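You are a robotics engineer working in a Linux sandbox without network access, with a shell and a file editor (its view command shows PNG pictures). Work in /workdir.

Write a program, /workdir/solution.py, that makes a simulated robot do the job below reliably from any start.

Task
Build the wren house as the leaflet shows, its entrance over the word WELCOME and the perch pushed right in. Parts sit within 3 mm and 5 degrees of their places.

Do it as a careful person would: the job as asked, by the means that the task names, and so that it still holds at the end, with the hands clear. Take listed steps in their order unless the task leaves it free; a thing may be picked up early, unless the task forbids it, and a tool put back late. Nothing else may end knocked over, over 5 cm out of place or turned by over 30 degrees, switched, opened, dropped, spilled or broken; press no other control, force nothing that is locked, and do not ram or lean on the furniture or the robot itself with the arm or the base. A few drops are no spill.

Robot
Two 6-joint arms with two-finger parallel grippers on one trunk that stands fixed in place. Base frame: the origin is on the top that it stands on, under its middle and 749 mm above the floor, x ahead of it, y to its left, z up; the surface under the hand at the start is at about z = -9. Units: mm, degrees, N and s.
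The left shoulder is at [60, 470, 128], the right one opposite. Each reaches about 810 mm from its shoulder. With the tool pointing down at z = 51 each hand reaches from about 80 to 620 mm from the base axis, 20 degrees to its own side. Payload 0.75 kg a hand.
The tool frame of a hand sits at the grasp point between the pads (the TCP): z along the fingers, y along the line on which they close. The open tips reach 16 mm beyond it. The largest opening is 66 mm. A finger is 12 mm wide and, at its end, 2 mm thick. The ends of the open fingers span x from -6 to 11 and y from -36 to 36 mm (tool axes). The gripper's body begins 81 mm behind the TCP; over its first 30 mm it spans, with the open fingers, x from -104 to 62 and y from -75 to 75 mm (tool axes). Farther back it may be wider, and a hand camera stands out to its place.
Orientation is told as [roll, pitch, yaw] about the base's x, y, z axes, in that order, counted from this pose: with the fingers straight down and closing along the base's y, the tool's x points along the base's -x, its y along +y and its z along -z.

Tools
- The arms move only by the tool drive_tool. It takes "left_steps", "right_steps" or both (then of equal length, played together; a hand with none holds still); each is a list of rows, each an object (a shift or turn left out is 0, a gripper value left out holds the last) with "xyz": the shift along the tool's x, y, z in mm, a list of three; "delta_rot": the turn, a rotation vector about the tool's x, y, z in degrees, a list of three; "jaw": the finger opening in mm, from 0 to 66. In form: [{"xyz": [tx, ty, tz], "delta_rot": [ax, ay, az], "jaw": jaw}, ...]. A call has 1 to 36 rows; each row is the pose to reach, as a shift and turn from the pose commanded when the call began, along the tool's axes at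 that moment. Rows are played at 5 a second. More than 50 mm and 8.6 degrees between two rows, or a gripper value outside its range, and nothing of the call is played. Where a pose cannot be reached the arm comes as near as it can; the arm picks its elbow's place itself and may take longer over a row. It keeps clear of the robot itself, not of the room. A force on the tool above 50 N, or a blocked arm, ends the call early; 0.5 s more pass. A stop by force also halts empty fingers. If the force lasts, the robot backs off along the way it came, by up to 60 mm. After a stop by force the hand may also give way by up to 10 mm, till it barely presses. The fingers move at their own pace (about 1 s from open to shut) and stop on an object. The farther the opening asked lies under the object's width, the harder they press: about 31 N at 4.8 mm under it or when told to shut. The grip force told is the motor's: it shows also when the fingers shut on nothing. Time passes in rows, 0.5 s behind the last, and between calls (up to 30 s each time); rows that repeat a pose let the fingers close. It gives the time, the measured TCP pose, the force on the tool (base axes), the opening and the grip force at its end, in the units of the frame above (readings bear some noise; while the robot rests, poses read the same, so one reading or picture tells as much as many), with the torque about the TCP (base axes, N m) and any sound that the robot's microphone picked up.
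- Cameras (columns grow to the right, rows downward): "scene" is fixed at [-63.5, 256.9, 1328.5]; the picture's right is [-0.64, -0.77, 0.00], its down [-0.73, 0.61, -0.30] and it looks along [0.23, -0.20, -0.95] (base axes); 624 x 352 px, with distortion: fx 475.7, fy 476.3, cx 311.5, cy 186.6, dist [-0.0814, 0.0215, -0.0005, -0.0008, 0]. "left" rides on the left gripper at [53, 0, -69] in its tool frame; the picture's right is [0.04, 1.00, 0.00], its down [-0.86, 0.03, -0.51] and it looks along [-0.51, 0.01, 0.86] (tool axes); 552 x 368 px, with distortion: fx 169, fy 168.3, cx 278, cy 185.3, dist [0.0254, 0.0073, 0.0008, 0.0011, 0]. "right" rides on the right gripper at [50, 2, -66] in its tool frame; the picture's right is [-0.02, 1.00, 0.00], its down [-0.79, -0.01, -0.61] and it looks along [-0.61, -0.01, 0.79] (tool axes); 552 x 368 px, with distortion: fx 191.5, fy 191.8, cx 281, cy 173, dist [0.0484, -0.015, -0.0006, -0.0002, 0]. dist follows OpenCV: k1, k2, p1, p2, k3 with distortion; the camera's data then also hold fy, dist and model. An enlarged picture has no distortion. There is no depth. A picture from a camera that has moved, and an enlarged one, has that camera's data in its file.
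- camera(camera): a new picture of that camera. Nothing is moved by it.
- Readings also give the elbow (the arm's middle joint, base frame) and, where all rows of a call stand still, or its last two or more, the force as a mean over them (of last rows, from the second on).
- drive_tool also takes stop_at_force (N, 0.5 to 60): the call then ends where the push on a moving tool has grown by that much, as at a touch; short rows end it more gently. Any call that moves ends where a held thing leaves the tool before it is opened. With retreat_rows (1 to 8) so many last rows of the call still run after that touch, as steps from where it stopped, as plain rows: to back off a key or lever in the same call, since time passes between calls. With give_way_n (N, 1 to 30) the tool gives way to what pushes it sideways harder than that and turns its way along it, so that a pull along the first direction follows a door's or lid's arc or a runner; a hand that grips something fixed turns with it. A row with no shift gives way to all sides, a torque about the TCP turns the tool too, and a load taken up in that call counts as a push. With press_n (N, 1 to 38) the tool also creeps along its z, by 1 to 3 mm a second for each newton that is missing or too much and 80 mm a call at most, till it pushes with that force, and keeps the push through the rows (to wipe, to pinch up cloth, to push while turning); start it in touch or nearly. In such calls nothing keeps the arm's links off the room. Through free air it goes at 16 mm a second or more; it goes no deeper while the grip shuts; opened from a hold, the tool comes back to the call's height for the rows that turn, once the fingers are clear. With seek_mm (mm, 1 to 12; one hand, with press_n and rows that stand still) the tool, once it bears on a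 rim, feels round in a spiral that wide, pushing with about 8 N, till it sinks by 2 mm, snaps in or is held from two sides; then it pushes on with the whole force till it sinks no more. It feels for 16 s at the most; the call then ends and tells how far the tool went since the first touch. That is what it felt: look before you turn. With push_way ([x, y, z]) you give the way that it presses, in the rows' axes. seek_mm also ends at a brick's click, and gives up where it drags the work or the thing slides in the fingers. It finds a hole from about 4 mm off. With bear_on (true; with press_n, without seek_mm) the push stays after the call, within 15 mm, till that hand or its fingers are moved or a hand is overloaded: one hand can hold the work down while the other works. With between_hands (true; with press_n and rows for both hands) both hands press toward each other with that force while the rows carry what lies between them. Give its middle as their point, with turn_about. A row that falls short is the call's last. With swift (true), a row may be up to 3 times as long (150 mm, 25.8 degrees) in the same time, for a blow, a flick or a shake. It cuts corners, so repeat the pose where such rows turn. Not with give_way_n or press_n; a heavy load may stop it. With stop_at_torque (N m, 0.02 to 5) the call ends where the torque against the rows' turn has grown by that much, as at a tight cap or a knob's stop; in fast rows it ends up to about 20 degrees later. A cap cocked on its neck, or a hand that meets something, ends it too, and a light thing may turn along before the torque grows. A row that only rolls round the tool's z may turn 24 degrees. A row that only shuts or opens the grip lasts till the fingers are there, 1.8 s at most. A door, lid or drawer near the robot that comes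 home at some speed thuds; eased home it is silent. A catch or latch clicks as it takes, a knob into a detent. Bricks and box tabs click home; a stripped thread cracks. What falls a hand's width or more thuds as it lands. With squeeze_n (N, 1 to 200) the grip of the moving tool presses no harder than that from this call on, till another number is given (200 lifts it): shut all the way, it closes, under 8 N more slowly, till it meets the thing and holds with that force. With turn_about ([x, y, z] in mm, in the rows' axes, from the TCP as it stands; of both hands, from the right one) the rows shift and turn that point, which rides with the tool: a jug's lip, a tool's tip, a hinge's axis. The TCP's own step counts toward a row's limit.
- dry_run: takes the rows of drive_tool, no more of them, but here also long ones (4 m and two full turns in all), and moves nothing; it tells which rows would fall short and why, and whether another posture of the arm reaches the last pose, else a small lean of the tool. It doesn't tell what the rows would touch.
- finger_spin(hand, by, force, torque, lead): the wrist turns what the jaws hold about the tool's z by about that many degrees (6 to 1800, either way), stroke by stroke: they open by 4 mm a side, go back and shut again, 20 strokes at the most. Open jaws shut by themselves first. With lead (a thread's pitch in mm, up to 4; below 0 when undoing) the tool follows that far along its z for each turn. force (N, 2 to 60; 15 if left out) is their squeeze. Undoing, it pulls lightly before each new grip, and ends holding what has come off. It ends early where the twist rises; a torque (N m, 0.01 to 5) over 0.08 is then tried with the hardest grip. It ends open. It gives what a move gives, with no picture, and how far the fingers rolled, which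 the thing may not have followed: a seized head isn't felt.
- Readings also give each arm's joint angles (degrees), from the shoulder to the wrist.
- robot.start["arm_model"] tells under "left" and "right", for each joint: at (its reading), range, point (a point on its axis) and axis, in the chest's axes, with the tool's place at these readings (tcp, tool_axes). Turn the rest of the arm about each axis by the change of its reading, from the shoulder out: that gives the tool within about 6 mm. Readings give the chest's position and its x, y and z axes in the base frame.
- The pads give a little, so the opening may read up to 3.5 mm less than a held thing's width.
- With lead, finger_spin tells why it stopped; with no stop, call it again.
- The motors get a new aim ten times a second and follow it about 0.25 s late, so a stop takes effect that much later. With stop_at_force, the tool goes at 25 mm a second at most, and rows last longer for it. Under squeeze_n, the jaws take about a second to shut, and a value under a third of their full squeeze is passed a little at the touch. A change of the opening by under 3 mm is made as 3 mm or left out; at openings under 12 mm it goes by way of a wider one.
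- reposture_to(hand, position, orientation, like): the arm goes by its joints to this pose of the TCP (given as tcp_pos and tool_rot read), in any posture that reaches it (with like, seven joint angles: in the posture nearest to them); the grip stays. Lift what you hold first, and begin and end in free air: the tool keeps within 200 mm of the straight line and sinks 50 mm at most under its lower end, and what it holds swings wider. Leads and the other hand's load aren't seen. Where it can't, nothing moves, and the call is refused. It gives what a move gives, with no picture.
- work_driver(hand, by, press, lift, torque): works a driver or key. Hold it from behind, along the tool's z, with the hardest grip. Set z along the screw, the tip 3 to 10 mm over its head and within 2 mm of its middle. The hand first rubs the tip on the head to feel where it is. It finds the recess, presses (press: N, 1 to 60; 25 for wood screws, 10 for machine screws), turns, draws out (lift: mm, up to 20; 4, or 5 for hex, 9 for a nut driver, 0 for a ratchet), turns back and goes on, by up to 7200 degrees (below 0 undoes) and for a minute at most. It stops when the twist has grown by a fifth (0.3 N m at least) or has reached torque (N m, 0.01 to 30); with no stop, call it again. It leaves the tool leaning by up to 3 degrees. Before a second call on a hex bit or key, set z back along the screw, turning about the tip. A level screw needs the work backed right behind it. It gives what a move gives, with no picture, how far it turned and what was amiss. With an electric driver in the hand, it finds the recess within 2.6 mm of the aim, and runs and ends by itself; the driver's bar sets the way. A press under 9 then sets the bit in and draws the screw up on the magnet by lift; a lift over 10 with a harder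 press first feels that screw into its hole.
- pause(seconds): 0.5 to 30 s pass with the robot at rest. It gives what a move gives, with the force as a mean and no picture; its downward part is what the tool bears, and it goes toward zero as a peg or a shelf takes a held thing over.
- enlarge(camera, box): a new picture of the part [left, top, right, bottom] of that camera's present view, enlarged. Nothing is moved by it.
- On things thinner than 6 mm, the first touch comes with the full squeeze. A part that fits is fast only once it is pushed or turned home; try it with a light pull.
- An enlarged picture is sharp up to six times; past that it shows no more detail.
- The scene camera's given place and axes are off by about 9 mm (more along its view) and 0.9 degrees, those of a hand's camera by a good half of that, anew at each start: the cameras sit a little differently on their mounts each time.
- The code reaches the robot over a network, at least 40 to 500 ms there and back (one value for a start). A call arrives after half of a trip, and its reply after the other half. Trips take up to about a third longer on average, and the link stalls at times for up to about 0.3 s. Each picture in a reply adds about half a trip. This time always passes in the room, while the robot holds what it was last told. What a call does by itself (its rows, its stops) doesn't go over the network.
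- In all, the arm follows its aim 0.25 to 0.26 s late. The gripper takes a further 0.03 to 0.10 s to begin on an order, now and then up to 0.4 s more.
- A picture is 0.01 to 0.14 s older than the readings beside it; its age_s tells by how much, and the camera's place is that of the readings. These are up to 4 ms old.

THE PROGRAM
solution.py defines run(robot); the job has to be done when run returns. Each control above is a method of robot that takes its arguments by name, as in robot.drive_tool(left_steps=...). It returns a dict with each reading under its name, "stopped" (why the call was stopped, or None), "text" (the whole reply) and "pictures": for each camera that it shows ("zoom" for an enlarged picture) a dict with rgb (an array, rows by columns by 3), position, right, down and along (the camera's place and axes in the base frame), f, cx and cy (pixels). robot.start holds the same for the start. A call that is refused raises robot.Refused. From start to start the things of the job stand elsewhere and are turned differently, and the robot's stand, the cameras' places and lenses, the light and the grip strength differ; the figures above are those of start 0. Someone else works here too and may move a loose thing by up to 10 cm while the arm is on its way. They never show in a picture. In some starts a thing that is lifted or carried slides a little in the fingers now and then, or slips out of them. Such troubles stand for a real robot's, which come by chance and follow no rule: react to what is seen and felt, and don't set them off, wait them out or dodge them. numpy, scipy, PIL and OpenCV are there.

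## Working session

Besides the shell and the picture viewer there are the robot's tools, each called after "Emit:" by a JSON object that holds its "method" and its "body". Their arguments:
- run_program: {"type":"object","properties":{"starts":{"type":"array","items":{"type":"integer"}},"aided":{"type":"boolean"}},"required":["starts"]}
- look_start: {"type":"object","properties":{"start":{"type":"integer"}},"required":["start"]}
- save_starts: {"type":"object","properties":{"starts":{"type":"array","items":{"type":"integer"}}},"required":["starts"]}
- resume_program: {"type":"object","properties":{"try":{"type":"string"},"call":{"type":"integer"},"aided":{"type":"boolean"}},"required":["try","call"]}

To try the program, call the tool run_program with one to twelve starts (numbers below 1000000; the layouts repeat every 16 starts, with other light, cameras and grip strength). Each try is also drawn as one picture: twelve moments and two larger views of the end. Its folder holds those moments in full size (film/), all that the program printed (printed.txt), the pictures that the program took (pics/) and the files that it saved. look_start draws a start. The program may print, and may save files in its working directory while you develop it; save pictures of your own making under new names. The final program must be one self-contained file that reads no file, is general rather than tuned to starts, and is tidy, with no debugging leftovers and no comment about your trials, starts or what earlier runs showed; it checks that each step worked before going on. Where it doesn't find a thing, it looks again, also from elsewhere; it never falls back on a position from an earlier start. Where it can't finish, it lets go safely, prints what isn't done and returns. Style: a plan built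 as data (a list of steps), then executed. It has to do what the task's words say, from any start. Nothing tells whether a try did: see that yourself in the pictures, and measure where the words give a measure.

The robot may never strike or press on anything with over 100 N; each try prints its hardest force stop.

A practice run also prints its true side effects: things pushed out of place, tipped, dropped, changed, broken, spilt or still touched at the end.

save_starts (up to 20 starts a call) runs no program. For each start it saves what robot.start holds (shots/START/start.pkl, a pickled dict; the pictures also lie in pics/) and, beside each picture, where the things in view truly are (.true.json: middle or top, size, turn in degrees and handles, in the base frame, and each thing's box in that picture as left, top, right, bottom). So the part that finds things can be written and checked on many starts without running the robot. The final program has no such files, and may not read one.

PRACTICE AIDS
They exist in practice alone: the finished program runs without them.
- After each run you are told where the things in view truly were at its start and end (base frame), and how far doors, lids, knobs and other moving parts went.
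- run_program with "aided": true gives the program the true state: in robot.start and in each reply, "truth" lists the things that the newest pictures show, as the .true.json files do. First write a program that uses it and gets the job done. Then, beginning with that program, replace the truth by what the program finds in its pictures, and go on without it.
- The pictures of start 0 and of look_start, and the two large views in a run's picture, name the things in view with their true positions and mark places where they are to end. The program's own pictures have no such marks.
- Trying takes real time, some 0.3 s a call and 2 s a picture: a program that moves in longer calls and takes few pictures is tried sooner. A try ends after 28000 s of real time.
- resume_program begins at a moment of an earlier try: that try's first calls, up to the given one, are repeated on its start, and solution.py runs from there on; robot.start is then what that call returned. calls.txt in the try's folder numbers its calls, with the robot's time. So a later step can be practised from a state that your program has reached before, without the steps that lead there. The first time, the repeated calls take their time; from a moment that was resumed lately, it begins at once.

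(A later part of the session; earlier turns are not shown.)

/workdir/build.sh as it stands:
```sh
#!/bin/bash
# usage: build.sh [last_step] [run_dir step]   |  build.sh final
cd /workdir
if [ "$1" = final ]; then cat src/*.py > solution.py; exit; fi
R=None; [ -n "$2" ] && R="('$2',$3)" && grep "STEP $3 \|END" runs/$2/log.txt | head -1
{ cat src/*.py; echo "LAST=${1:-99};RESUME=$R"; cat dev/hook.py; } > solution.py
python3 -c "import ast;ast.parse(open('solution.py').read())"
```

```bash
cd /workdir && cat src/f_survey.py src/g_plan.py
```

```text
# ---------------------------------------------------------------- first survey

def plan_grid(step, z):
    """Points all over the work top at one height: rows along x, columns along y."""
    x, y = np.meshgrid(np.arange(60., 680., step), np.arange(-540., 540., step), indexing="ij")
    return np.stack([x, y, np.full_like(x, z)], -1)


def landmarks(picture):
    """Distinct spots of a picture, found as they look from above: places, turns, looks and rays."""
    step, camera = 1.1, picture.camera()
    grid = plan_grid(step, 10.)
    seen = apply(inv(camera), grid)
    uv = picture.project(seen)
    usable = picture.shows(seen, 6) & (picture.sample(picture.fingers(), uv) == 0)
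    grey = np.log(picture.smooth + 40) @ np.float32([0.7, 0.5, -0.2])
    above = cv2.normalize(picture.sample(grey, uv), None, 0, 255, cv2.NORM_MINMAX, cv2.CV_8U)
    spots, looks = cv2.SIFT_create(1200, 4, 0.012, 8, 1.4, enable_precise_upscale=True).detectAndCompute(above, usable.astype(np.uint8))
    places = grid[0, 0] + step * np.array([(s.pt[1], s.pt[0], 0) for s in spots]).reshape(-1, 3)
    return places, np.array([s.angle for s in spots]), looks, unit(apply(inv(camera), places))


def shared_rays(first, second):
    (places1, turns1, looks1, rays1), (places2, turns2, looks2, rays2) = first, second
    if min(len(places1), len(places2)) < 10:
        return rays1[:0], rays2[:0]
    unlike = 1 - unit(np.sqrt(looks1)) @ unit(np.sqrt(looks2)).T
    unlike[(cdist(places1, places2) > 110) | (abs(wrap(turns1[:, None] - turns2)) > 30)] = 0.2
    best, two = unlike.argmin(1), np.partition(unlike, 1, 1)
    sure = (two[:, 0] < 0.6 * two[:, 1]) & (two[:, 0] < 0.07) & (unlike.argmin(0)[best] == np.arange(len(best)))
    return rays1[sure], rays2[best[sure]]


def calibrate(belief, pictures):
    """Corrects joint readings and camera mounts so that the rays to the same spots meet."""
    marks = [landmarks(picture) for picture in pictures]
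    pairs = [(i, j, *shared_rays(marks[i], marks[j])) for i, j in combinations(range(len(pictures)), 2)]
    pairs = [pair for pair in pairs if len(pair[2]) >= 5]
    prior = belief.mean.copy()
    for tolerance in np.geomspace(0.1, 0.003, 16):
        cameras = [picture.camera() for picture in pictures]
        motions = [picture.hand.camera_motions(picture.q) for picture in pictures]
        for picture, motion in zip(pictures, motions):
            motion[:, picture.hand.play] = 0
        H, g, agreed = np.zeros_like(belief.cov), np.zeros_like(prior), 0
        for i, j, rays1, rays2 in pairs:
            d1, d2 = rays1 @ cameras[i][:3, :3].T, rays2 @ cameras[j][:3, :3].T
            m1, m2 = np.cross(cameras[i][:3, 3], d1), np.cross(cameras[j][:3, 3], d2)
            baseline = cameras[j][:3, 3] - cameras[i][:3, 3]
            lever = np.linalg.norm(np.c_[np.cross(baseline, d1), np.cross(baseline, d2)], axis=1) + 5
            miss = (d1 * m2 + d2 * m1).sum(1) / lever
            J = np.c_[np.cross(d1, d2), np.cross(d1, m2) + np.cross(m1, d2)] / lever[:, None] @ (motions[i] - motions[j])
            weight = 1 / (1 + (miss / tolerance) ** 2) ** 2 / 0.004 ** 2 / (1 + len(miss) / 15)
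            H, g, agreed = H + (J.T * weight) @ J, g - J.T @ (weight * miss), agreed + (abs(miss) < tolerance).sum()
        belief.step(prior, H, g)
    belief.cov = belief.posterior(H / 3)
    return agreed


def colour_cast(pictures):
    """The shift of hue under which a camera's view of the work top looks most like the known paints."""
    grid, hues = plan_grid(22., 5.)[2:20], []
    for picture in pictures:
        seen = apply(inv(picture.camera()), grid)
        uv = picture.project(seen)
        usable = picture.shows(seen) & (picture.sample(picture.fingers(), uv) == 0) & (np.linalg.norm(seen, axis=-1) < 420)
        hues.append(hue(picture.sample(picture.smooth, uv))[usable])
    casts = np.array(list(product(np.arange(-0.12, 0.121, 0.02), repeat=2)))
    return max(casts, key=lambda cast: np.log(paint_odds(np.vstack(hues) - cast)[:, (WOOD, TABLE)].sum(1) + 0.05).mean() - 25 * cast @ cast)


class Chart:
    """Level slices through the room that tell how much each spot looks like a paint, from all sides."""

    STEP = 2.5

    def __init__(self, pictures):
        self.pictures, self.slices = pictures, {}
        self.images = [(p.likeness(p.smooth, slice(TABLE + 1)), p.fingers()) for p in pictures]

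    def blot(self, solid):
        """Leaves out of the chart what a known thing covers."""
        self.slices = {}
        for picture, (_, covered) in zip(self.pictures, self.images):
            seen = apply(inv(picture.camera()), solid.outward(solid.shape.hull))
            if picture.shows(seen).any():
                cv2.fillConvexPoly(covered, cv2.convexHull(picture.project(seen).astype(np.int32)), 1)

    def slice(self, z):
        """Paint shares at one height, and the weight of the views behind them."""
        z = 6 * round(z / 6)
        if z not in self.slices:
            grid = plan_grid(self.STEP, z).astype(np.float32)
            shares, total = 0., 0.
            for picture, (image, covered) in zip(self.pictures, self.images):
                seen = cv2.transform(grid, inv(picture.camera())[:3])
                uv, distance = picture.project(seen), np.linalg.norm(seen, axis=-1)
                weight = np.minimum(picture.f[0] / distance, 1) * ((picture.frame[2, 3] - z) / distance) ** 2
                weight = (weight * picture.shows(seen) * (picture.sample(covered, uv) == 0)).astype(np.float32)
                shares, total = shares + picture.sample(image, uv) * weight[..., None], total + weight
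            self.slices[z] = shares / (total[..., None] + 0.05), total
        return self.slices[z]

    def contrast(self, paint, z, half, M, side):
        """How much more of a paint there is in a rectangle than round it, for each cell of a turned grid."""
        cells = np.maximum(np.rint(half / self.STEP - 0.8), 1).astype(int)
        beside = np.rint((half * 1.06 + 5) / self.STEP).astype(int)
        turned = cv2.warpAffine(self.slice(z)[0][..., paint] ** 2, M[::-1][:, (1, 0, 2)], (side, side),
                                flags=cv2.WARP_INVERSE_MAP | cv2.INTER_LINEAR)
        ends, flanks = cv2.blur(turned, (2 * cells[1] + 1, 3)), cv2.blur(turned, (3, 2 * cells[0] + 1))
        around = [np.roll(band, k * beside[axis], axis) for axis, band in enumerate((ends, flanks)) for k in (-1, 1)]
        return cv2.blur(turned, 2 * cells[::-1] + 1) - 0.5 * np.max(around, 0) - 0.1 * sum(around)

    def guesses(self, shape, rest, scale, supports, count):
        """The likeliest poses of a shape that lies turned by rest on one of the heights."""
        points = shape.points[shape.paints == shape.paint] @ rest.T * scale
        foot = np.r_[(points.min(0) + points.max(0))[:2] / 2, points[:, 2].min()]
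        points = points - foot
        top, half = points[:, 2].max(), points.max(0)[:2]
        levels = [(z, abs(points[points[:, 2] > z]).max(0)[:2]) for z in ([top - 4] if top < 80 else top * np.r_[0.62, 0.76, 0.88])]
        grid, found = plan_grid(self.STEP, 0), []
        side, (di, dj) = int(np.hypot(*grid.shape[:2])), (half / self.STEP + 2).astype(int)
        for support, angle in product(supports, np.arange(0, 180, 4 if half.max() > 15 else 45)):
            R = rot(z=angle)
            M = np.c_[R[:2, :2], np.array(grid.shape[:2]) / 2 - R[:2, :2] @ (side / 2, side / 2)]
            score = sum(self.contrast(shape.paint, support + z, section, M, side) for z, section in levels) / len(levels)
            for _ in range(count):
                i, j = np.unravel_index(score.argmax(), score.shape)
                found.append((score[i, j], pose((*(grid[0, 0, :2] + self.STEP * M @ (i, j, 1)), support), R)))
                score[max(i - di, 0):i + di, max(j - dj, 0):j + dj] = 0
        kept = []
        for score, T in sorted(found, key=lambda f: -f[0]):
            if score > 0.1 and len(kept) < count and all((abs(apply(inv(K), T[:3, 3])[:2]) > 0.6 * half + 5).any() for _, K in kept):
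                kept.append((score, T))
        return [(score, T @ pose(-foot, rest)) for score, T in kept]


def best_views(pictures, solid, count=6):
    def worth(picture):
        seen = apply(inv(picture.camera()), solid.outward(solid.shape.points[::97]))
        free = picture.shows(seen) & (picture.sample(picture.fingers(), picture.project(seen)) == 0)
        return free.mean() * picture.f[0] / np.linalg.norm(seen, axis=1).mean()

    return sorted(pictures, key=worth)[-count:]


def backing(world, pictures, part, counts=None):
    """The share of a part's edge points (of those that count) that the pictures bear out."""
    hits = [np.zeros(20)]
    for outline in world.outlines(pictures, [part]):
        outline.search(3)
        hits.append(outline.hits(2.)[counts(outline.points) if counts else slice(None)])
    return np.concatenate(hits).mean()


def tell_apart(world, pictures, part, kinds):
    """Picks among a part's look-alikes, and the ways round that they can lie; tells by what margin."""
    solid, trials = part.solid(), []
    options = [(kind, pose(solid.middle, rot(z=angle)) @ pose(-solid.middle) @ solid.T) for kind in kinds for angle in (0, 180)]
    edges = [cKDTree(apply(T, SHAPES[kind].points * solid.scale)) for kind, T in options]

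    def telling(points):
        return np.max([tree.query(part.solid().outward(points))[0] for tree in edges], 0) > 1.2

    for part.kind, T in options:
        part.put(None, T, RESTING / 3)
        trials.append(backing(world, pictures, part, telling))
    part.kind, T = options[np.argmax(trials)]
    part.put(None, T, RESTING / 3, pose(solid.middle))
    return np.diff(sorted(trials))[-1]


def find(world, chart, kind, count, rests, heights):
    """Up to count poses at which a part of this kind shows and no known part lies."""
    probe, found = world.probe, []
    probe.kind = kind
    others = [part.solid() for part in world.parts]
    for rest in rests:
        for score, T in chart.guesses(probe.shape, rest, world.scale(), world.table + np.array(heights), 2 * count + 4):
            size = world.belief.mean[world.size]
            probe.put(None, T, RESTING, pose(apply(T, probe.shape.middle)))
            if not any(probe.solid().overlaps(other) for other in others):
                views = best_views(chart.pictures, probe.solid())
                world.align(views, probe)
                found.append((0.7 * backing(world, views, probe).mean() + 0.4 * score, probe.solid()))
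            world.belief.mean[world.size] = size
    kept = []
    world.log.append((kind, sorted(int(100 * f[0]) for f in found)[::-1][:count + 2]))
    for share, solid in sorted(found, key=lambda f: -f[0]):
        if share > 0.45 and len(kept) < count and not any(solid.overlaps(other) for other in others + kept):
            kept.append(solid)
    return kept


# Kind, its look-alikes, how many there are, how it lies in the rack and how high over the work top that may be.
STOCK = [("slat", ["slat"], 4, [rot()], (10, 16, 22)),
         ("floor", ["floor"], 1, [rot()], (-6, 0, 6)),
         ("plain gable", ["plain gable", "entrance gable"], 2, [rot()], (1, 8)),
         ("beam", ["beam"], 1, [rot()], (1, 8)),
         ("board", ["board"], 4, [rot()], (1, 8)),
         ("pot", ["pot"], 1, [rot()], (1, 8)),
         ("perch", ["perch"], 1, [rot(x=90), rot(x=-90)], (1, 8))]


def take_stock(world, pictures):
    chart = Chart(pictures)
    for kind, alikes, count, rests, heights in STOCK:
        missing = count - sum(part.kind in alikes for part in world.parts)
        solids = find(world, chart, kind, missing, rests, heights) if missing else []
        if solids and not world.parts:
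            world.belief.mean[world.size] = 100 * (np.median([solid.scale for solid in solids]) - 1)
            world.table = np.median([solid.outward(solid.shape.hull)[:, 2].min() for solid in solids]) - np.median(heights)
        for solid in solids:
            part = Part(world, kind)
            part.put(None, solid.T, RESTING)
            world.parts.append(part)
            chart.blot(solid)
    world.see(pictures)
    for _, alikes, *_ in STOCK:
        for part in world.parts:
            if part.kind in alikes and part.kind in ("floor", "perch", "plain gable", "entrance gable"):
                world.log.append(int(100 * tell_apart(world, best_views(pictures, part.solid(), 8), part, alikes)))
    world.see(pictures)


def find_again(world, pictures, part, rests, heights):
    world.parts.remove(part)
    chart = Chart(pictures)
    for known in world.parts:
        chart.blot(known.solid())
    solids = find(world, chart, part.kind, 1, rests, heights)
    world.parts.append(part)
    if solids:
        part.put(None, solids[0].T, RESTING, pose(solids[0].middle))
        world.see(pictures)
    return bool(solids)


def free_ground(chart, floor, table):
    """For each cell of the chart, how far it is from anything but the work top and the house's floor."""
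    grid = plan_grid(chart.STEP, table + 10)
    free = (chart.slice(table + 10)[0][..., WOOD] < 0.45) & (chart.slice(table + 10)[0][..., TABLE] > 0.25)
    free |= floor.gaps(grid.reshape(-1, 3), 12).reshape(free.shape) < 10
    free = cv2.morphologyEx(free.astype(np.uint8), cv2.MORPH_CLOSE, np.ones((3, 3)))
    return chart.STEP * (cv2.distanceTransform(free, cv2.DIST_L2, 5) - cv2.distanceTransform(1 - free, cv2.DIST_L2, 5))


def leaflet(chart, floor, table):
    """The leaflet, found by the line behind the house's floor at which white begins."""
    grid = plan_grid(chart.STEP, table)
    white = cv2.blur(np.ascontiguousarray(chart.slice(table)[0][..., WHITE]), (31, 11))
    rise = (np.roll(white, -6, 0) - np.roll(white, 6, 0)) * (grid[..., 0] > floor[0] + 60)
    columns = [abs(grid[0, :, 1] - floor[1] - y).argmin() for y in (-60, 60)]
    a, b = (grid[rise[:, j].argmax(), j] for j in columns)
    angle = np.clip(np.degrees((a[0] - b[0]) / 120), -12, 12)
    return [Solid(LEAFLET, pose((a + b) / 2, rot(z=angle)))] if rise[:, columns].max(0).min() > 0.25 else []


# ---------------------------------------------------------------- getting about

TRUNK = Shape(METAL, [np.vstack([ring(radius, z, 8) for z in (-20, top)]) for radius, top in ((60, 100), (35, 650))]).done()
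LEAFLET = Shape(WHITE, [[(x, y, z) for x, z in ((0, 0), (125, 270), (200, 0)) for y in (-230, 230)]]).done()
RACK_HEIGHT = 22.


def least_gap(movers, obstacles, limit):
    gap = limit
    for a, b in product(movers, obstacles):
        if np.linalg.norm(a.middle - b.middle) < a.radius + b.radius + gap:
            gap = min(gap, a.gaps(b.outward(b.shape.skin), limit).min(), b.gaps(a.outward(a.shape.skin), limit).min())
    return gap


class Pilot:
    """Moves one hand about without touching anything, and takes its pictures."""

    MARGIN = 14.

    def __init__(self, world, hand):
        self.world, self.hand, self.arm = world, hand, hand.arm
        self.view = Picture(world.robot.start["pictures"][self.arm.side])

    def load(self):
        return [part for part in self.world.parts if part.bearer is self.hand]

    def obstacles(self, but=(), other_arm=True):
        other = self.world.other(self.hand)
        solids = [part.solid() for part in self.world.parts if part.bearer is not self.hand and part not in but]
        return solids + self.world.fixtures + (other.solids(other.arm.q, other.arm.width) if other_arm else [])

    def clearance(self, q, obstacles):
        tool = self.hand.pose(q)
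        movers = self.hand.solids(q, self.arm.width) + [Solid(p.shape, tool @ p.local(), self.world.scale()) for p in self.load()]
        lowest = min(solid.outward(solid.shape.hull)[:, 2].min() for solid in movers)
        return min(least_gap(movers, obstacles, self.MARGIN), lowest - self.world.table - RACK_HEIGHT)

    def length(self, a, b):
        return np.linalg.norm((a - b) * (9, 9, 7, 5, 5, 2.5))

    def route(self, goal):
        """Joint positions through which the hand gets to the goal with room to spare."""
        start, obstacles, random = self.arm.q, self.obstacles(), np.random.default_rng(0)
        ends = [(q, self.clearance(q, obstacles) - 1) for q in (start, goal)]

        def free(q):
            return self.clearance(q, obstacles) >= min([self.MARGIN] + [gap + 0.12 * self.length(q, end) for end, gap in ends])

        def aside(q, offset):
            return np.clip(self.arm.ik(moved(self.arm.fk(q), offset)), self.arm.LOW + 1, self.arm.HIGH - 1)

        paths = [[start, goal]]
        for up, down in product((15, 35, 60, 90, 130, 180), repeat=2):
            paths.append([start, aside(start, (0, 0, up)), aside(goal, (0, 0, down)), goal])
        for _ in range(300):
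            a, b = (aside(q, (0, 0, random.uniform(10, 150))) for q in (start, goal))
            via = aside(a + (b - a) * random.uniform(0, 1, 2).repeat((5, 1)), random.normal((0, 0, 30), 70))
            paths.append([start, a, via, b, goal])
        for path in sorted(paths, key=lambda p: sum(map(self.length, p, p[1:])) + 40 * len(p)):
            stops = np.vstack([np.linspace(a, b, int(self.length(a, b) / 14) + 2) for a, b in zip(path, path[1:])])
            if all(free(q) for q in random.permutation(stops)):
                return path[1:]
        raise Trouble(f"the {self.arm.side} hand finds no free way")

    def joints(self, T):
        q = self.hand.joints_for(T)
        if self.arm.room(q) < -3:
            raise Trouble(f"a place is out of the {self.arm.side} hand's reach")
        return q

    def travel(self, T, stride=40.):
        self.arm.glide(self.route(self.joints(T)), stride)
        if not self.arm.aim_known:
            self.arm.renew_aim()

    def slide(self, T, stride=10.):
        """Goes to T in a straight line."""
        here = self.hand.pose()
        legs = int(apart(here, T)[0] / 25) + 1
        self.arm.glide([self.joints(nudge(here, delta(here, T) * (k + 1) / legs)) for k in range(legs)], stride)

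    def settle(self, T, tolerance, point=None, tries=6):
        """Works against the joints' friction till a point on the tool is within the tolerance of its aim."""
        goal = self.joints(T)
        J = self.arm.jacobian(goal, apply(self.arm.fk(goal), FINGERTIP if point is None else point))
        for _ in range(tries):
            misses = J * (goal - self.arm.q)
            if np.linalg.norm(misses.sum(1)) < tolerance:
                break
            self.arm.coax(goal, np.linalg.norm(misses, axis=0) > 0.35 * tolerance)

    def press(self, T, axes, stir):
        """Goes for T although something may be in the way, then stirs by that many mm across the axes' z."""
        self.slide(T, 5)
        if stir:
            aim, angles = self.arm.fk(self.arm.aim), np.linspace(0, 4 * np.pi, 17)[1:]
            offsets = np.c_[np.cos(angles), np.sin(angles)] * np.minimum(1, 2 * np.sin(angles / 4))[:, None] @ axes[:, :2].T
            self.arm.play([self.arm.ik(moved(aim, (stir + 1.2) * offset)) for offset in offsets])

    def viewpoint(self, target, direction, distance, roll):
        """The tool pose at which the camera sees the target along a direction, clear of the fingers."""
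        sight = self.hand.lens()[:3, :3] @ unit((0, -0.32, 1))
        R = frame_along(direction, roll) @ frame_along(sight, 0).T
        return pose(target - distance * unit(direction) - R @ self.hand.lens()[:3, 3], R)

    def picture(self, points=None, box=None):
        """A new picture, enlarged to a box or to the points of interest if there are any."""
        side, size = self.arm.side, self.view.size
        if points is not None:
            uv = np.clip(self.view.project(apply(inv(self.hand.camera()), points)), 0, size)
            half = size / 2 * np.clip(((np.ptp(uv, axis=0) + 24) / size).max(), 0.2, 0.75)
            centre = np.clip((uv.min(0) + uv.max(0)) / 2, half, size - half)
            box = np.r_[centre - half, centre + half]
        if box is None:
            data = self.world.robot.camera(camera=side)["pictures"][side]
        else:
            data = self.world.robot.enlarge(camera=side, box=[int(edge) for edge in box])["pictures"]["zoom"]
        picture = Picture(data, self.hand, self.world.other(self.hand))
        self.arm.q = picture.q
        return picture
```

```bash
cd /workdir && cat src/h_job.py
```

```text
# ---------------------------------------------------------------- the plan

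# Where a part ends (in the floor's frame), which way along its own z it goes in, the points of it that go in
# first, the gates that they pass (mm before home, sideways offset) and how far short of home it is let go.
Seat = namedtuple("Seat", "kind place sense lips gates short", defaults=(-1, [(0, 0, 0)], [(PEG_HEIGHT, 0)], 0))
Step = namedtuple("Step", "title action seat")


def gable_seat(kind, end):
    return Seat(kind, shift(y=MIDDLE + end * HALF_SPAN) @ turn(z=90 + 90 * end), lips=[(-30, 0, 0), (30, 0, 0)])


def board_seat(side, height):
    return Seat("board", shift(54 * side, MIDDLE, height) @ turn(z=-90 * side), lips=[(-51, 0, 0), (51, 0, 0)],
                gates=[(94 - height, 1.), (86.4 - height, -0.3)])


def slat_seat(side, distance, short):
    return Seat("slat", shift(y=MIDDLE) @ on_slope(side, distance), lips=[(0, -HALF_SPAN, 0), (0, HALF_SPAN, 0)], short=short)


PLAN = [
    Step("find the parts", "survey", None),
    Step("lay the floor within reach of both hands", "lay_floor", None),
    Step("plain gable onto the back pegs", "fit", gable_seat("plain gable", 1)),
    Step("entrance gable onto the pegs over WELCOME", "fit", gable_seat("entrance gable", -1)),
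    Step("first lower side board", "fit", board_seat(1, 0)),
    Step("second lower side board", "fit", board_seat(-1, 0)),
    Step("first upper side board", "fit", board_seat(-1, 40)),
    Step("second upper side board", "fit", board_seat(1, 40)),
    Step("ridge beam", "fit", Seat("beam", shift(0, MIDDLE, 107) @ turn(z=90), lips=[(-56.5, 0, 5), (56.5, 0, 5)], gates=[(10.9, 0)])),
    Step("first lower roof slat", "fit", slat_seat(1, LOWER_PEG, 0)),
    Step("second lower roof slat", "fit", slat_seat(-1, LOWER_PEG, 0)),
    Step("first upper roof slat", "fit", slat_seat(-1, UPPER_PEG, 6)),
    Step("second upper roof slat", "fit", slat_seat(1, UPPER_PEG, 6)),
    Step("chimney pot", "fit", Seat("pot", shift(0, MIDDLE, 137))),
    Step("perch, pushed right in", "fit", Seat("perch", shift(0, MIDDLE - HALF_SPAN - 8, PERCH_HEIGHT) @ turn(x=-90), 1,
                                               [(0, 0, TENON)], [(TENON, 0)])),
]

# How a part is held: spots for the fingertips, the axes across and into it, its thickness there, the tool's
# leans (best first), and the turns about its middle that leave it the same.
Hold = namedtuple("Hold", "spots across down thickness leans twins")
LEANS, HALF_TURNS = (0, 10, -10, 20, -20, 30, -30, 40, -40), [rot(), rot(z=180), rot(x=180), rot(y=180)]
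ANY_TURN = [rot(z=angle) for angle in range(0, 360, 30)]
GABLE_HOLD = Hold([(0, 0, 98)], (0, 1, 0), (0, 0, -1), 16, LEANS, [rot()])
HOLDS = {"plain gable": GABLE_HOLD, "entrance gable": GABLE_HOLD,
         "board": Hold([(x, 0, 26) for x in (0, 9, -9, 18, -18)], (0, 1, 0), (0, 0, -1), 10, LEANS, HALF_TURNS),
         "beam": Hold([(0, 0, 16)], (0, 1, 0), (0, 0, -1), 14, LEANS, HALF_TURNS[:2]),
         "slat": Hold([(0, y, 3) for y in (0, 12, -12)], (1, 0, 0), (0, 0, -1), 40, LEANS, HALF_TURNS),
         "pot": Hold([(0, 0, 16)], (0, 1, 0), (0, 0, -1), 23, LEANS, ANY_TURN),
         "perch": Hold([(0, 1, -26)], (1, 0, 0), (0, 1, 0), 12, (45, -45, 35, -35, 55, -55), ANY_TURN)}
Grasp = namedtuple("Grasp", "cost pilot part twin grip jaw seat_twin")

# Views of the first survey for the left hand: the spot looked at, the slant of the view and the roll about it.
SURVEY = [((300, 250), (0.3, -0.1), 20), ((420, 260), (0, -0.35), 90), ((430, 260), (-0.25, 0), 165),
          ((290, 260), (-0.3, -0.2), 130), ((430, 260), (0.5, 0), -10), ((370, 260), (0, 0.35), -85),
          ((230, 60), (0.1, -0.3), -20), ((380, 0), (0.45, -0.3), 30), ((370, 0), (0, -0.45), 100)]
SURVEY_BOX = (138, 20, 414, 204)

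UP = np.array([0., 0., 1.])
NUDGED = np.array([1., 1., 0.05, 0.02, 0.02, 0.6])          # how a thing on the work top may have moved
GRIPPED = np.array([1.5, 0.7, 1.5, 1.5, 3., 1.5])           # how well a part's place in the fingers is known
SEATED = np.array([0.3, 0.3, 0.3, 0.3, 0.3, 0.3])           # the play of a part in its seat


class Builder:
    """Carries out the steps of the plan."""

    def __init__(self, robot):
        self.world = World(robot)
        self.left, self.right = self.pilots = [Pilot(self.world, hand) for hand in self.world.hands]
        self.floor, self.free_ground, self.fitted = None, None, {}

    def other(self, pilot):
        return self.right if pilot is self.left else self.left

    def sized(self, T):
        return pose(T[:3, 3] * self.world.scale(), T[:3, :3])

    def twins(self, kind):
        middle = SHAPES[kind].middle * self.world.scale()
        return [pose(middle, R) @ pose(-middle) for R in HOLDS[kind].twins]

    # ---- finding things

    def park(self, pilot):
        pilot.travel(hand_pose((290, 500 * pilot.arm.sign, 230), (0, 0, 0)))

    def tour(self):
        pictures = []
        self.park(self.right)
        for pilot in self.pilots:
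            mirror = np.array([1, pilot.arm.sign, 1])
            for spot, slant, roll in SURVEY:
                pilot.travel(pilot.viewpoint(mirror * (*spot, 20), mirror * (*slant, -1), 300, roll * pilot.arm.sign))
                pictures += [pilot.picture(), pilot.picture(box=SURVEY_BOX)]
            self.park(pilot)
        return pictures

    def survey(self, _):
        world, pictures = self.world, self.tour()
        if not world.parts:
            calibrate(world.belief, pictures[::2])
            for hand in world.hands:
                hand.cast = colour_cast([picture for picture in pictures[::2] if picture.hand is hand])
        take_stock(world, pictures)
        missing = Counter(["floor"] + [step.seat.kind for step in PLAN if step.seat]) - Counter(p.kind for p in world.parts)
        if missing:
            raise Trouble("not found: " + ", ".join(missing))
        self.floor = next(part for part in world.parts if part.kind == "floor")
        world.table = self.floor.pose()[2, 3] - FLOOR_THICKNESS * world.scale()
        chart = Chart(pictures)
        world.fixtures += leaflet(chart, self.floor.pose()[:3, 3], world.table)
        self.free_ground = free_ground(chart, self.floor.solid(), world.table)

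    def look(self, pilots, points, loose=()):
        """Takes a picture with each pilot and updates the belief; loose pairs parts with how far they may be off."""
        pictures = [pilot.picture(points) for pilot in pilots]
        for part, sigmas in loose:
            part.loosen(sigmas)
        return defaultdict(float, self.world.see(pictures, [part for part, _ in loose]))

    def station(self, pilot, target, directions, distances, avoid=()):
        """Brings a camera to the first of these views that it can take with room to spare."""
        obstacles = pilot.obstacles() + list(avoid)
        for direction, distance in product(directions, distances):
            poses = [pilot.viewpoint(target, direction, distance, roll) for roll in range(0, 360, 20)]
            for T in sorted(poses, key=lambda T: pilot.length(pilot.arm.q, pilot.hand.joints_for(T))):
                q = pilot.hand.joints_for(T)
                if pilot.arm.room(q) > 4 and pilot.clearance(q, obstacles) >= pilot.MARGIN:
                    return pilot.travel(T)
        raise Trouble(f"the {pilot.arm.side} hand finds no place to look from")

    def look_round(self, pilot, spot, slants, distance):
        pictures = []
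        for slant in slants:
            with suppress(Trouble):
                self.station(pilot, spot, [(*slant, -1)], (distance, distance + 50))
                pictures += [pilot.picture(), pilot.picture(box=SURVEY_BOX)]
        return pictures

    def refind(self, part):
        """Looks for a part that isn't where it was believed: first nearby, then everywhere."""
        world, spot = self.world, np.r_[part.solid().middle[:2], 20]
        pilot = self.left if spot[1] > 0 else self.right
        _, _, _, rests, heights = next(row for row in STOCK if part.kind in row[1])
        pictures = self.look_round(pilot, spot, [(0.35, 0), (0, 0.35), (-0.35, 0), (0, -0.35)], 290)
        for everywhere in (False, True):
            pictures += self.tour() if everywhere else []
            found = pictures and find_again(world, pictures, part, rests, heights)
            if found:
                return
        raise Trouble(f"the {part.kind} is lost")

    # ---- taking things

    def grips(self, kind):
        hold = HOLDS[kind]
        for (k, spot), lean, flip in product(enumerate(hold.spots), hold.leans, (1, -1)):
            across = flip * np.array(hold.across)
            tips = self.sized(pose(spot, np.c_[np.cross(across, hold.down), across, hold.down]))
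            yield 0.1 * abs(abs(lean) - hold.leans[0]) + 0.8 * ((k + 1) // 2), tips @ turn(y=lean) @ pose(-FINGERTIP)

    def awkwardness(self, pilot, tools, jaw, obstacles):
        """A price for joints near their limits and for tight places, at these tool poses."""
        joints = [pilot.hand.joints_for(T) for T in tools]
        room = min(map(pilot.arm.room, joints))
        if room < 0:
            return np.inf
        solids = [pilot.hand.solids(q, jaw) for q in joints]
        fingers = min(least_gap(s[:2], obstacles, 2.5) for s in solids)
        body = min(least_gap(s[2:], obstacles, 8.) for s in solids)
        body = min([body] + [s[2].outward(PALM.hull)[:, 2].min() - self.world.table - RACK_HEIGHT for s in solids])
        return 0.25 * max(16 - room, 0) + 3 * (2.5 - fingers) + 0.15 * (8 - body) ** 2

    def grasps(self, pilot, parts, seat):
        thickness, goal = HOLDS[seat.kind].thickness * self.world.scale(), self.floor.pose() @ self.sized(seat.place)
        backs = (seat.short + 1, seat.gates[0][0] / 2 + seat.short, seat.gates[0][0] + 25)
        house = pilot.obstacles(other_arm=False)
        around = {part: pilot.obstacles([part], other_arm=False) for part in parts}
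        best = np.inf
        for cost, grip in sorted(self.grips(seat.kind), key=lambda g: g[0]):
            if cost > best:
                return
            fitting, seat_twin = min(((self.awkwardness(pilot, [goal @ shift(z=-seat.sense * back) @ twin @ grip for back in backs],
                                                        thickness + 8, house) + 10 * (1 + (goal @ twin @ grip)[2, 2]), twin)
                                      for twin in self.twins(seat.kind) if (goal @ twin @ grip)[2, 2] < 0), key=lambda f: f[0])
            for part, twin, spare in product(parts, self.twins(seat.kind), (20, 12, 7)):
                tool = part.pose() @ twin @ grip
                if abs(tool[2, 1]) < 0.25 and tool[2, 2] < -0.5 and cost + fitting + 20 / spare < best:
                    taking = self.awkwardness(pilot, [moved(tool, UP * up) for up in (0, 25, 60)], thickness + spare, around[part])
                    total = cost + fitting + taking + 20 / spare
                    best = min(best, total)
                    yield Grasp(total, pilot, part, twin, grip, thickness + spare, seat_twin)

    def choose(self, seat):
        parts = [part for part in self.world.parts if part.kind == seat.kind and part.bearer is None]
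        grasps = [grasp for pilot in self.pilots for grasp in self.grasps(pilot, parts, seat) if grasp.cost < 40]
        if not grasps:
            raise Trouble(f"no hand can take the {seat.kind} to its place")
        return min(grasps, key=lambda grasp: grasp.cost)

    def take(self, pilot, part, grip, jaw, thickness):
        """Shuts a hand on a part, having seen at each stage that it is still there."""
        for up in (55, 25, 0):
            if up == 55:
                pilot.travel(moved(part.pose() @ grip, UP * up))
                pilot.arm.grip(max(jaw, 40))
            else:
                pilot.slide(moved(part.pose() @ grip, UP * up))
            pilot.settle(moved(part.pose() @ grip, UP * up), 0.8 + up / 30)
            if self.look([pilot], part.solid().outward(part.shape.hull), [(part, NUDGED)])[part] < 0.4:
                pilot.slide(moved(pilot.hand.pose(), UP * (60 - up)))
                self.refind(part)
                raise Trouble(f"the {part.kind} had been moved")
            if up == 55:
                pilot.arm.grip(jaw)
        pilot.settle(part.pose() @ grip, 0.8)
        pilot.arm.relax()
        pilot.arm.grip(0)
        if not -4 < pilot.arm.width - thickness < 2.5:
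            pilot.arm.grip(jaw)
            pilot.slide(moved(pilot.hand.pose(), UP * 60))
            self.refind(part)
            raise Trouble(f"the fingers missed the {part.kind}")
        held = inv(pilot.hand.pose()) @ part.pose()
        error = delta(pose(FINGERTIP), held @ grip @ pose(FINGERTIP)) * (1, 0, 1, 0, 1, 0)
        part.put(pilot.hand, nudge(pose(FINGERTIP), error) @ pose(-FINGERTIP) @ inv(grip), GRIPPED, pose(FINGERTIP))

    # ---- the floor

    def floor_site(self):
        def cost(T):
            cells = ((apply(T, self.floor.shape.skin * self.world.scale()) - origin)[:, :2] / Chart.STEP).astype(int)
            room = min(self.free_ground[cells[:, 0], cells[:, 1]].min(), 20)
            return 0.15 * abs(T[0, 3] - 245) + 0.1 * abs(T[1, 3]) + 0.2 * abs(heading(T)) - room

        origin, z = plan_grid(Chart.STEP, 0)[0, 0], self.world.table + FLOOR_THICKNESS * self.world.scale()
        return min((pose((x, y, z), rot(z=angle)) for x in range(225, 340, 10) for y in range(-90, 91, 5)
                    for angle in range(-9, 10, 3)), key=cost)

    def peg_grasps(self, site):
        for pilot, (x, y), flip in product(self.pilots, FLOOR_PEGS, (1, -1)):
            across = flip * unit((x, y, 0))
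            grip = self.sized(pose((x, y, 1.5), np.c_[np.cross(across, -UP), across, -UP])) @ pose(-FINGERTIP)
            tools = [moved(T @ grip, UP * up) for T in (self.floor.pose(), site) for up in (0, 60)]
            cost = self.awkwardness(pilot, tools, 24, pilot.obstacles([self.floor], other_arm=False)) + 0.2 * np.hypot(x, y)
            cost += pilot.length(pilot.hand.joints_for(tools[0]), pilot.hand.joints_for(tools[2])) / 200
            yield Grasp(cost, pilot, self.floor, pose(), grip, 24, pose())

    def lay_floor(self, _):
        floor, site = self.floor, self.floor_site()
        grasp = min(self.peg_grasps(site), key=lambda grasp: grasp.cost)
        pilot, watcher = grasp.pilot, self.other(grasp.pilot)
        self.station(watcher, site[:3, 3], [(0, -watcher.arm.sign, -0.8)], (330, 380))
        self.take(pilot, floor, grasp.grip, grasp.jaw, 2 * PEG_RADIUS)
        pilot.slide(moved(pilot.hand.pose(), UP * 40))
        self.look(self.pilots, floor.solid().outward(floor.shape.hull), [(floor, GRIPPED)])
        pilot.travel(moved(site @ inv(floor.local()), UP * 35), 20)
        self.look(self.pilots, floor.solid().outward(floor.shape.hull), [(floor, GRIPPED)])
        pilot.slide(site @ inv(floor.local()), 6)
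        pilot.settle(site @ inv(floor.local()), 1.5, tries=2)
        pilot.arm.relax()
        pilot.arm.grip(grasp.jaw)
        floor.put(None, site, RESTING)
        pilot.slide(moved(pilot.hand.pose(), UP * 60))
        shown = self.look(self.pilots, floor.solid().outward(floor.shape.hull), [(floor, NUDGED)])[floor]
        if shown < 0.4:
            self.refind(floor)
        if (np.array(apart(floor.pose(), site)) > (15, 8)).any():
            raise Trouble("the floor didn't come to lie where it should")

    # ---- fitting parts

    def goal(self, seat, back=0., aside=0.):
        return self.floor.pose() @ self.sized(seat.place @ shift(z=-seat.sense * back)) @ shift(y=aside)

    def lips(self, part, seat):
        """Where the points that go in first are against home, in the seat's axes; z counts backward."""
        points = np.array(seat.lips) * self.world.scale()
        return (apply(inv(self.goal(seat)) @ part.pose(), points) - points) * (1, 1, -seat.sense)

    def watch(self, part, seat, slip=0.3, shove=1.):
        points = np.vstack([part.solid().outward(part.shape.hull),
                            apply(self.goal(seat, seat.gates[0][0]), np.array(seat.lips)[:, None] + box(-25, 25, -25, 25, -20, 20)).reshape(-1, 3)])
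        return self.look(self.pilots, points, [(self.floor, NUDGED * shove), (part, GRIPPED * slip)])

    def line_up(self, pilot, part, seat, goal):
        """Trims the wrist till a turn of one big joint alone brings the part to the goal; gives that joint and the aim."""
        arm, lips, way = pilot.arm, np.array(seat.lips) * self.world.scale(), seat.sense * goal[:3, 2]
        middle, span = lips.mean(0), np.linalg.norm(lips[0] - lips.mean(0))

        def miss(q):
            T = pilot.hand.pose(q) @ part.local()
            return np.r_[apply(goal, middle) - apply(T, middle), span * np.radians(delta(T, goal)[3:] @ way)]

        J = np.transpose([(miss(arm.q) - miss(arm.q + 0.01 * one)) * 100 for one in np.eye(6)])
        driver = np.argmax(abs(unit(J[:3, :3].T) @ way))
        used = np.r_[driver, 3, 4, 5]
        solve = np.linalg.solve(J[:, used].T @ J[:, used] + 0.01 * np.eye(4), J[:, used].T)
        for tries in range(12):
            q = arm.q.copy()
            for _ in range(2):
                q[used] += solve @ miss(q)
            trim = J * (q - arm.q) * (np.arange(6) > 2)
            if np.linalg.norm(trim.sum(1)) < 0.25 + 0.02 * tries:
                break
            arm.coax(q, np.linalg.norm(trim, axis=0) > 0.14)
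        return driver, q, J[:3, driver]

    def enter(self, pilot, part, seat, back, aside):
        """Gets the part a little way through a gate, and tells whether it went."""
        arm, scale = pilot.arm, self.world.scale()
        for _ in range(3):
            before = arm.q
            driver, q, motion = self.line_up(pilot, part, seat, self.goal(seat, back, aside))
            if pilot.length(before, arm.q) < 1.5:
                break
            self.watch(part, seat, 0.1, 0.1)
        rate = motion @ self.goal(seat)[:3, 2] * seat.sense
        q[driver] += min(4., 1.2 * abs(rate) / np.sqrt(motion @ motion - rate ** 2)) / rate
        for _ in range(2):
            if (q - arm.q)[driver] * rate > 1:
                arm.coax(q, np.arange(6) == driver)
        for tries in range(3):
            if tries or abs(rate) < 0.93 * np.linalg.norm(motion):
                pilot.press(self.goal(seat, back - 5 - tries, aside) @ inv(part.local()), self.goal(seat)[:3, :3], 1.5 * tries)
            self.watch(part, seat)
            if self.lips(part, seat)[:, 2].max() < back * scale - 2:
                return True
        return False

    def insert(self, pilot, part, seat):
        back, aside = seat.gates[0]
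        lip = apply(part.local(), np.mean(seat.lips, 0) * self.world.scale())
        for hover, slip in ((10, 1.), (3.5, 0.3)):
            shown = self.watch(part, seat, slip)
            if shown[part] < 0.35:
                raise Trouble(f"the {part.kind} doesn't show in the hand")
            tool = self.goal(seat, back + hover, aside) @ inv(part.local())
            pilot.slide(tool, 5)
            pilot.settle(tool, 1.2, lip)
        self.watch(part, seat, 0.1, 0.1)
        if not all(self.enter(pilot, part, seat, *gate) for gate in seat.gates):
            return False
        for tries in range(4):
            pilot.press(self.goal(seat, seat.short - 1.5 - 3 * tries) @ inv(part.local()), self.goal(seat)[:3, :3], tries)
            self.watch(part, seat, 0.5, 2.)
            if self.lips(part, seat)[:, 2].max() < seat.short * 1.2 + 1:
                return True
        return False

    def fit(self, seat):
        grasp = self.choose(seat)
        pilot, part, watcher = grasp.pilot, grasp.part, self.other(grasp.pilot)
        thickness, back = HOLDS[seat.kind].thickness * self.world.scale(), seat.gates[0][0]
        tools = [self.goal(seat, b) @ grasp.seat_twin @ grasp.grip for b in (0, back + 25)]
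        self.take(pilot, part, grasp.twin @ grasp.grip, grasp.jaw, thickness)
        part.put(pilot.hand, part.local() @ grasp.twin @ inv(grasp.seat_twin), GRIPPED, pose(FINGERTIP))
        pilot.slide(moved(pilot.hand.pose(), UP * 45))
        spot = apply(self.goal(seat, back), np.mean(seat.lips, 0))
        side = np.sign(seat.place[0, 3] + 0.1)
        slants = (1.8, 2.5, 1.3) if seat.kind == "perch" else (0.25, 0, -0.25)
        directions = [self.floor.pose()[:3, :3] @ (-side * s, -watcher.arm.sign, -0.5) for s in slants]
        if seat.kind == "perch":
            directions = [self.floor.pose()[:3, :3] @ (x, y, z) for z in (-0.8, -1.3, -2) for y in (0.4, 0.2, 0) for x in (1, -1)]
        self.station(watcher, spot, directions, (230, 270, 320), [s for T in tools for s in pilot.hand.solids(pilot.joints(T), 40)])
        pilot.travel(self.goal(seat, back + 22) @ inv(part.local()), 30)
        for _ in range(3):
            if self.insert(pilot, part, seat):
                break
            pilot.slide(self.goal(seat, back + 12) @ inv(part.local()))
        else:
            raise Trouble(f"the {part.kind} won't go in")
        pilot.arm.relax()
        pilot.arm.grip(thickness + 7)
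        part.put(self.floor, self.sized(seat.place), SEATED, self.sized(seat.place))
        pilot.slide(moved(pilot.hand.pose(), -seat.sense * self.goal(seat)[:3, 2] * (back + 30)))
        self.watch(part, seat, 0.7)
        self.fitted[part] = seat
        if abs(self.lips(part, seat)).max() > 2:
            print("not home", self.lips(part, seat))


def run(robot):
    builder = Builder(robot)
```

```bash
cd /workdir && cat dev/hook.py dev/common.py dev/t_plan.py lay.py mont.py; ls runs | tail -30; ls runs/012_start0
```

```text
# ======== development hook ========
import pickle,time,io,os,traceback,sys
cv2.setNumThreads(1)
np.set_printoptions(suppress=True,linewidth=200,precision=1)
class Dev: calls=0;t=0;b=None;seat=None;n=0;step=0;log=None;save=True
def note(*a): print(f'{Dev.calls}|{Dev.t:.0f}s',*a,file=Dev.log,flush=True)
class Rec:
    def __init__(s,robot):
        s.r=robot;s.start=robot.start;s.Refused=robot.Refused;s.f=open('rec.pkl','wb');pickle.dump(dict(robot.start),s.f)
    def __getattr__(s,name):
        def call(**kw):
            Dev.calls+=1;r=getattr(s.r,name)(**kw);Dev.t=r.get('t',Dev.t);pickle.dump((name,kw,dict(r)),s.f);s.f.flush()
            if r.get('stopped'): note('STOPPED',r['stopped'])
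            for l in r['text'].splitlines():
                if 'sound' in l.lower() or 'heard' in l.lower(): note('SOUND',l[:150])
            return r
        return call
def named():
    d={'c'+k:v for k,v in globals().items() if isinstance(v,type) and v.__module__==Builder.__module__}
    d.update({'s'+k:v for k,v in SHAPES.items()},TR=TRUNK,LE=LEAFLET);d.update({'p%d'%k:s.seat for k,s in enumerate(PLAN) if s.seat});return d
def dump(b,f):
    ids={id(v):k for k,v in named().items()};ids[id(b.world.robot)]='robot'
    p=pickle.Pickler(open(f,'wb'));p.persistent_id=lambda o:ids.get(id(o));p.dump((b,Dev.calls,Dev.n))
def load(f,robot):
    d=named();d['robot']=robot;u=pickle.Unpickler(open(f,'rb'));u.persistent_load=lambda k:d[k];return u.load()
def draw_over(w,pic):
    im=pic.rgb.copy()
    for o in w.outlines([pic],w.parts):
        o.search(3)
        for u,h in zip(o.uv,o.hits()): cv2.circle(im,tuple(np.round(u*16).astype(int)),9,(0,255,255) if h>.5 else (255,0,255),-1,cv2.LINE_AA,4)
    return cv2.resize(im,(552,372))
def wrap_method(cls,name,after):
    f=getattr(cls,name,None)
    if f is None: return
    def g(*a,**k):
        r=f(*a,**k);after(r,*a,**k);return r
    setattr(cls,name,g)
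def after_see(r,w,pictures,loose=(),*a,**k):
    Dev.n+=1;s=' '.join(f'{p.kind[:5]}={r.get(p,0):.2f}' for p in loose)
    for p in loose:
        if p.bearer is not None and Dev.seat and p.kind==Dev.seat.kind:
            s+=' lips '+' '.join(map(str,Dev.b.lips(p,Dev.seat)))+' ang '+str(rotvec(inv(Dev.b.goal(Dev.seat))@p.pose()))+' d'+str(w.belief.mean[p.slots])
        else: s+=' @'+str(np.r_[p.pose()[:3,3],heading(p.pose())])
    note('see',Dev.n,' '.join(s.split()).replace('[ ','['))
    if len(pictures)<=2 and Dev.save:
        im=np.hstack([draw_over(w,p) for p in pictures]);cv2.putText(im,str(Dev.n),(4,16),0,.55,(255,255,0),2)
        cv2.imwrite(f'v{Dev.n:03d}.jpg',im[...,::-1],[1,92])
wrap_method(World,'see',after_see)
wrap_method(Builder,'choose',lambda g,b,*a:note('grasp',g.pilot.arm.side,round(g.cost,1),'jaw',round(g.jaw),'tip',apply(g.grip,FINGERTIP),'z',g.grip[:3,2],'q',g.pilot.hand.joints_for(b.goal(Dev.seat)@g.seat_twin@g.grip).round()))
wrap_method(Arm,'grip',lambda r,a,j:j==0 and note('grip',a.width))
wrap_method(Builder,'enter',lambda r,*a:note('enter',r))
def run(robot):
    Dev.log=open('log.txt','w');robot=Rec(robot);first=0;t0=time.time()
    if RESUME:
        first=RESUME[1];b,Dev.calls,Dev.n=load(f'/workdir/runs/{RESUME[0]}/state{first}.pkl',robot)
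    else: b=Builder(robot)
    Dev.b=b
    for k,step in list(enumerate(PLAN))[first:LAST]:
        Dev.seat=step.seat;dump(b,f'state{k}.pkl');note('STEP',k,step.title,f'real {time.time()-t0:.0f} cpu {time.process_time():.0f}')
        for tries in range(3):
            try: getattr(b,step.action)(step.seat);break
            except Trouble as e:
                note('TROUBLE',e);print('step',k,e)
                if any(p.load() for p in b.pilots): return
            except Exception: note(traceback.format_exc());print(traceback.format_exc()[-600:]);return
        else: return
    dump(b,f'state{k+1}.pkl');note('END')
import os
os.environ['OPENBLAS_NUM_THREADS']='1'
import pickle,glob,sys,json,time,types
sys.path.insert(0,'/workdir')
for _f in sorted(glob.glob('/workdir/src/*.py')): exec(compile(open(_f).read(),_f,'exec'))
np.set_printoptions(suppress=True,linewidth=200,precision=2)
cv2.setNumThreads(1)
def tile(ims,out,cols,scale=1):
    h=max(i.shape[0] for i in ims);w=max(i.shape[1] for i in ims);rows=-(-len(ims)//cols);M=np.zeros((rows*h,cols*w,3),np.uint8)
    for k,i in enumerate(ims):
        if i.ndim==2:i=i[...,None]
        M[k//cols*h:k//cols*h+i.shape[0],k%cols*w:k%cols*w+i.shape[1]]=i
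    if scale!=1:M=cv2.resize(M,None,fx=scale,fy=scale,interpolation=cv2.INTER_AREA if scale<1 else cv2.INTER_CUBIC)
    cv2.imwrite('/workdir/pics/'+out+'.png',M[...,::-1])
def fakerobot(n): return types.SimpleNamespace(start=pickle.load(open(f'/workdir/shots/{n}/start.pkl','rb')))
KIND={'wren house floor':'floor','entrance gable':'entrance gable','plain gable':'plain gable','side board':'board','roof slat':'slat','ridge beam':'beam','chimney pot':'pot','perch':'perch'}
def truth_parts(n):
    from lay import things
    ts=things(n%16);d={t['name']:np.array(t['size']) for t in ts}
    s=(d['wren house floor'][:2].sum()+d['roof slat'][1]+d['ridge beam'][0])/660;out=[]
    for t in ts:
        k=KIND.get(t['name'])
        if not k: continue
        R=rot(z=t['yaw'])
        if k=='perch': R=R@rot(x=-90)
        out.append((k,pose(np.array(t['centre'])-R@SHAPES[k].middle*s,R)))
    return out,s
def survey_pics(w,n,cols=(4,5),run='012'):
    L=pickle.load(open(f'/workdir/runs/{run}_start{n}/survey.pkl','rb'))
    for h in w.hands: h.arm.q=h.arm.ik(hand_pose((290,500*h.arm.sign,230),(0,0,0)))
    return [[Picture(l[c],*(w.hands if l[0]=='left' else w.hands[::-1])) for c in cols] for l in L]
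def overlay(w,pic,z=1):
    im=cv2.resize(pic.rgb,None,fx=z,fy=z,interpolation=cv2.INTER_CUBIC)
    for o in w.outlines([pic],w.parts):
        o.search(4)
        for u,h in zip(o.uv,o.hits()): cv2.circle(im,tuple(np.round(((u+.5)*z-.5)*16).astype(int)),14,(0,255,255) if h>.5 else (255,0,255),-1,cv2.LINE_AA,4)
    return im
from common import *
def job(n):
    t=time.time();b=Builder(fakerobot(n));w=b.world;V=sum(survey_pics(w,n),[]);b.tour=lambda:V;b.survey(None)
    site=b.floor_site();g=min(b.peg_grasps(site),key=lambda g:g.cost)
    out=f'{n} site {site[:2,3]} {heading(site):.0f} leaf {[f.T[:2,3].round() for f in w.fixtures[1:]]} {g.pilot.arm.side[0]}{g.cost:.0f} |'
    b.floor.put(None,site,RESTING);t=time.time()
    for st in PLAN[2:]:
        try: g=b.choose(st.seat)
        except Trouble: out+=' FAIL';continue
        lean=np.degrees(np.arccos(np.clip(g.grip[:3,2]@HOLDS[st.seat.kind].down,-1,1)))
        out+=f' {g.pilot.arm.side[0]}{g.cost:.0f}/{lean:.0f}';g.part.put(b.floor,b.sized(st.seat.place),SEATED)
    return out+f' {time.time()-t:.0f}s',np.clip(b.free_ground*4+100,0,255).astype(np.uint8)[::-1,::-1]
from multiprocessing import Pool
R=Pool(2).map(job,range(12))
for r in R:print(r[0])
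tile([r[1] for r in R],'a',4,.7)
import json,glob,numpy as np,cv2
def things(n):
    out={}
    for f in sorted(glob.glob(f'/workdir/shots/{n}/pics/*.true.json')):
        for t in json.load(open(f))['things']: out[t['name'],tuple(t['centre'])]=t
    return list(out.values())
if __name__=='__main__':
    tiles=[]
    COL={'wren house floor':(60,140,220),'entrance gable':(0,0,255),'plain gable':(0,0,130),'side board':(255,255,255),'roof slat':(0,160,0),'ridge beam':(255,200,200),'chimney pot':(0,100,255),'perch':(0,255,255)}
    for n in range(16):
        k=.42;im=np.full((int(760*k),int(1100*k),3),70,np.uint8)
        px=lambda p:(int((550-p[1])*k),int((720-p[0])*k))
        for s in(-1,1):
            cv2.circle(im,px((60,470*s)),int(590*k),(100,100,100));cv2.circle(im,px((60,470*s)),20,(0,0,0),-1)
        cv2.circle(im,px((0,0)),int(55*k),(0,0,0),-1)
        ts=things(n)
        for t in ts:
            a=np.radians(t['yaw']);R=np.array([[np.cos(a),-np.sin(a)],[np.sin(a),np.cos(a)]]);c=np.array(t['centre'][:2]);h=np.array(t['size'][:2])/2
            P=np.array([px(c+R@(h*s)) for s in((1,1),(1,-1),(-1,-1),(-1,1))])
            cv2.polylines(im,[P],True,COL.get(t['name'],(150,150,150)),1,cv2.LINE_AA)
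            if 'floor' in t['name'] or 'gable' in t['name'] or 'perch' in t['name']: cv2.line(im,px(c),px(c+R@[0,-h[1]-20]),COL[t['name']])
        cv2.putText(im,f'{n} n={len(ts)}',(5,15),0,.5,(255,255,255))
        tiles.append(im)
    cv2.imwrite('pics/lay.png',np.vstack([np.hstack(tiles[i*4:i*4+4]) for i in range(4)]))
import sys
from PIL import Image
def mont(files,out,cols=2,scale=1.0):
    ims=[Image.open(f).convert('RGB') if isinstance(f,str) else Image.fromarray(f) for f in files]
    if scale!=1: ims=[i.resize((int(i.width*scale),int(i.height*scale)),Image.LANCZOS) for i in ims]
    w=max(i.width for i in ims);h=max(i.height for i in ims)
    rows=(len(ims)+cols-1)//cols
    M=Image.new('RGB',(w*cols,h*rows))
    for k,i in enumerate(ims): M.paste(i,((k%cols)*w,(k//cols)*h))
    M.save(out)
if __name__=='__main__':
    mont(sys.argv[4:],sys.argv[1],int(sys.argv[2]),float(sys.argv[3]))
002_start0
003_start0
004_start0
006_start14
006_start3
006_start6
006_start9
007_start11
008_start11
008_start9
009_start11
009_start27
009_start43
010_start27
011_start27
012_start0
012_start1
012_start10
012_start11
012_start2
012_start3
012_start4
012_start5
012_start6
012_start7
012_start8
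012_start9
calls.txt
film
film.png
fit.pkl
pics
printed.txt
solution.py
survey.pkl
```

View /workdir/start0/pics/000_scene.png

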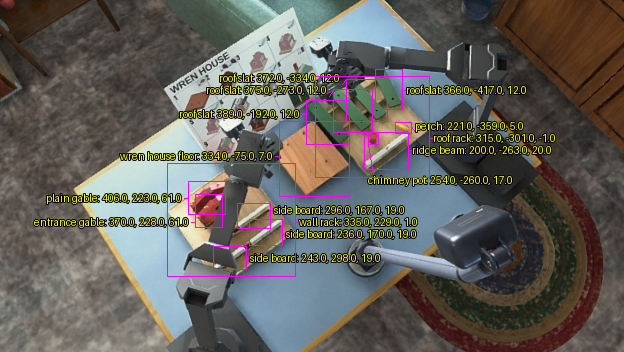

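```bash
cd /workdir && ./build.sh 4 && echo ok
```

```text
ok
```

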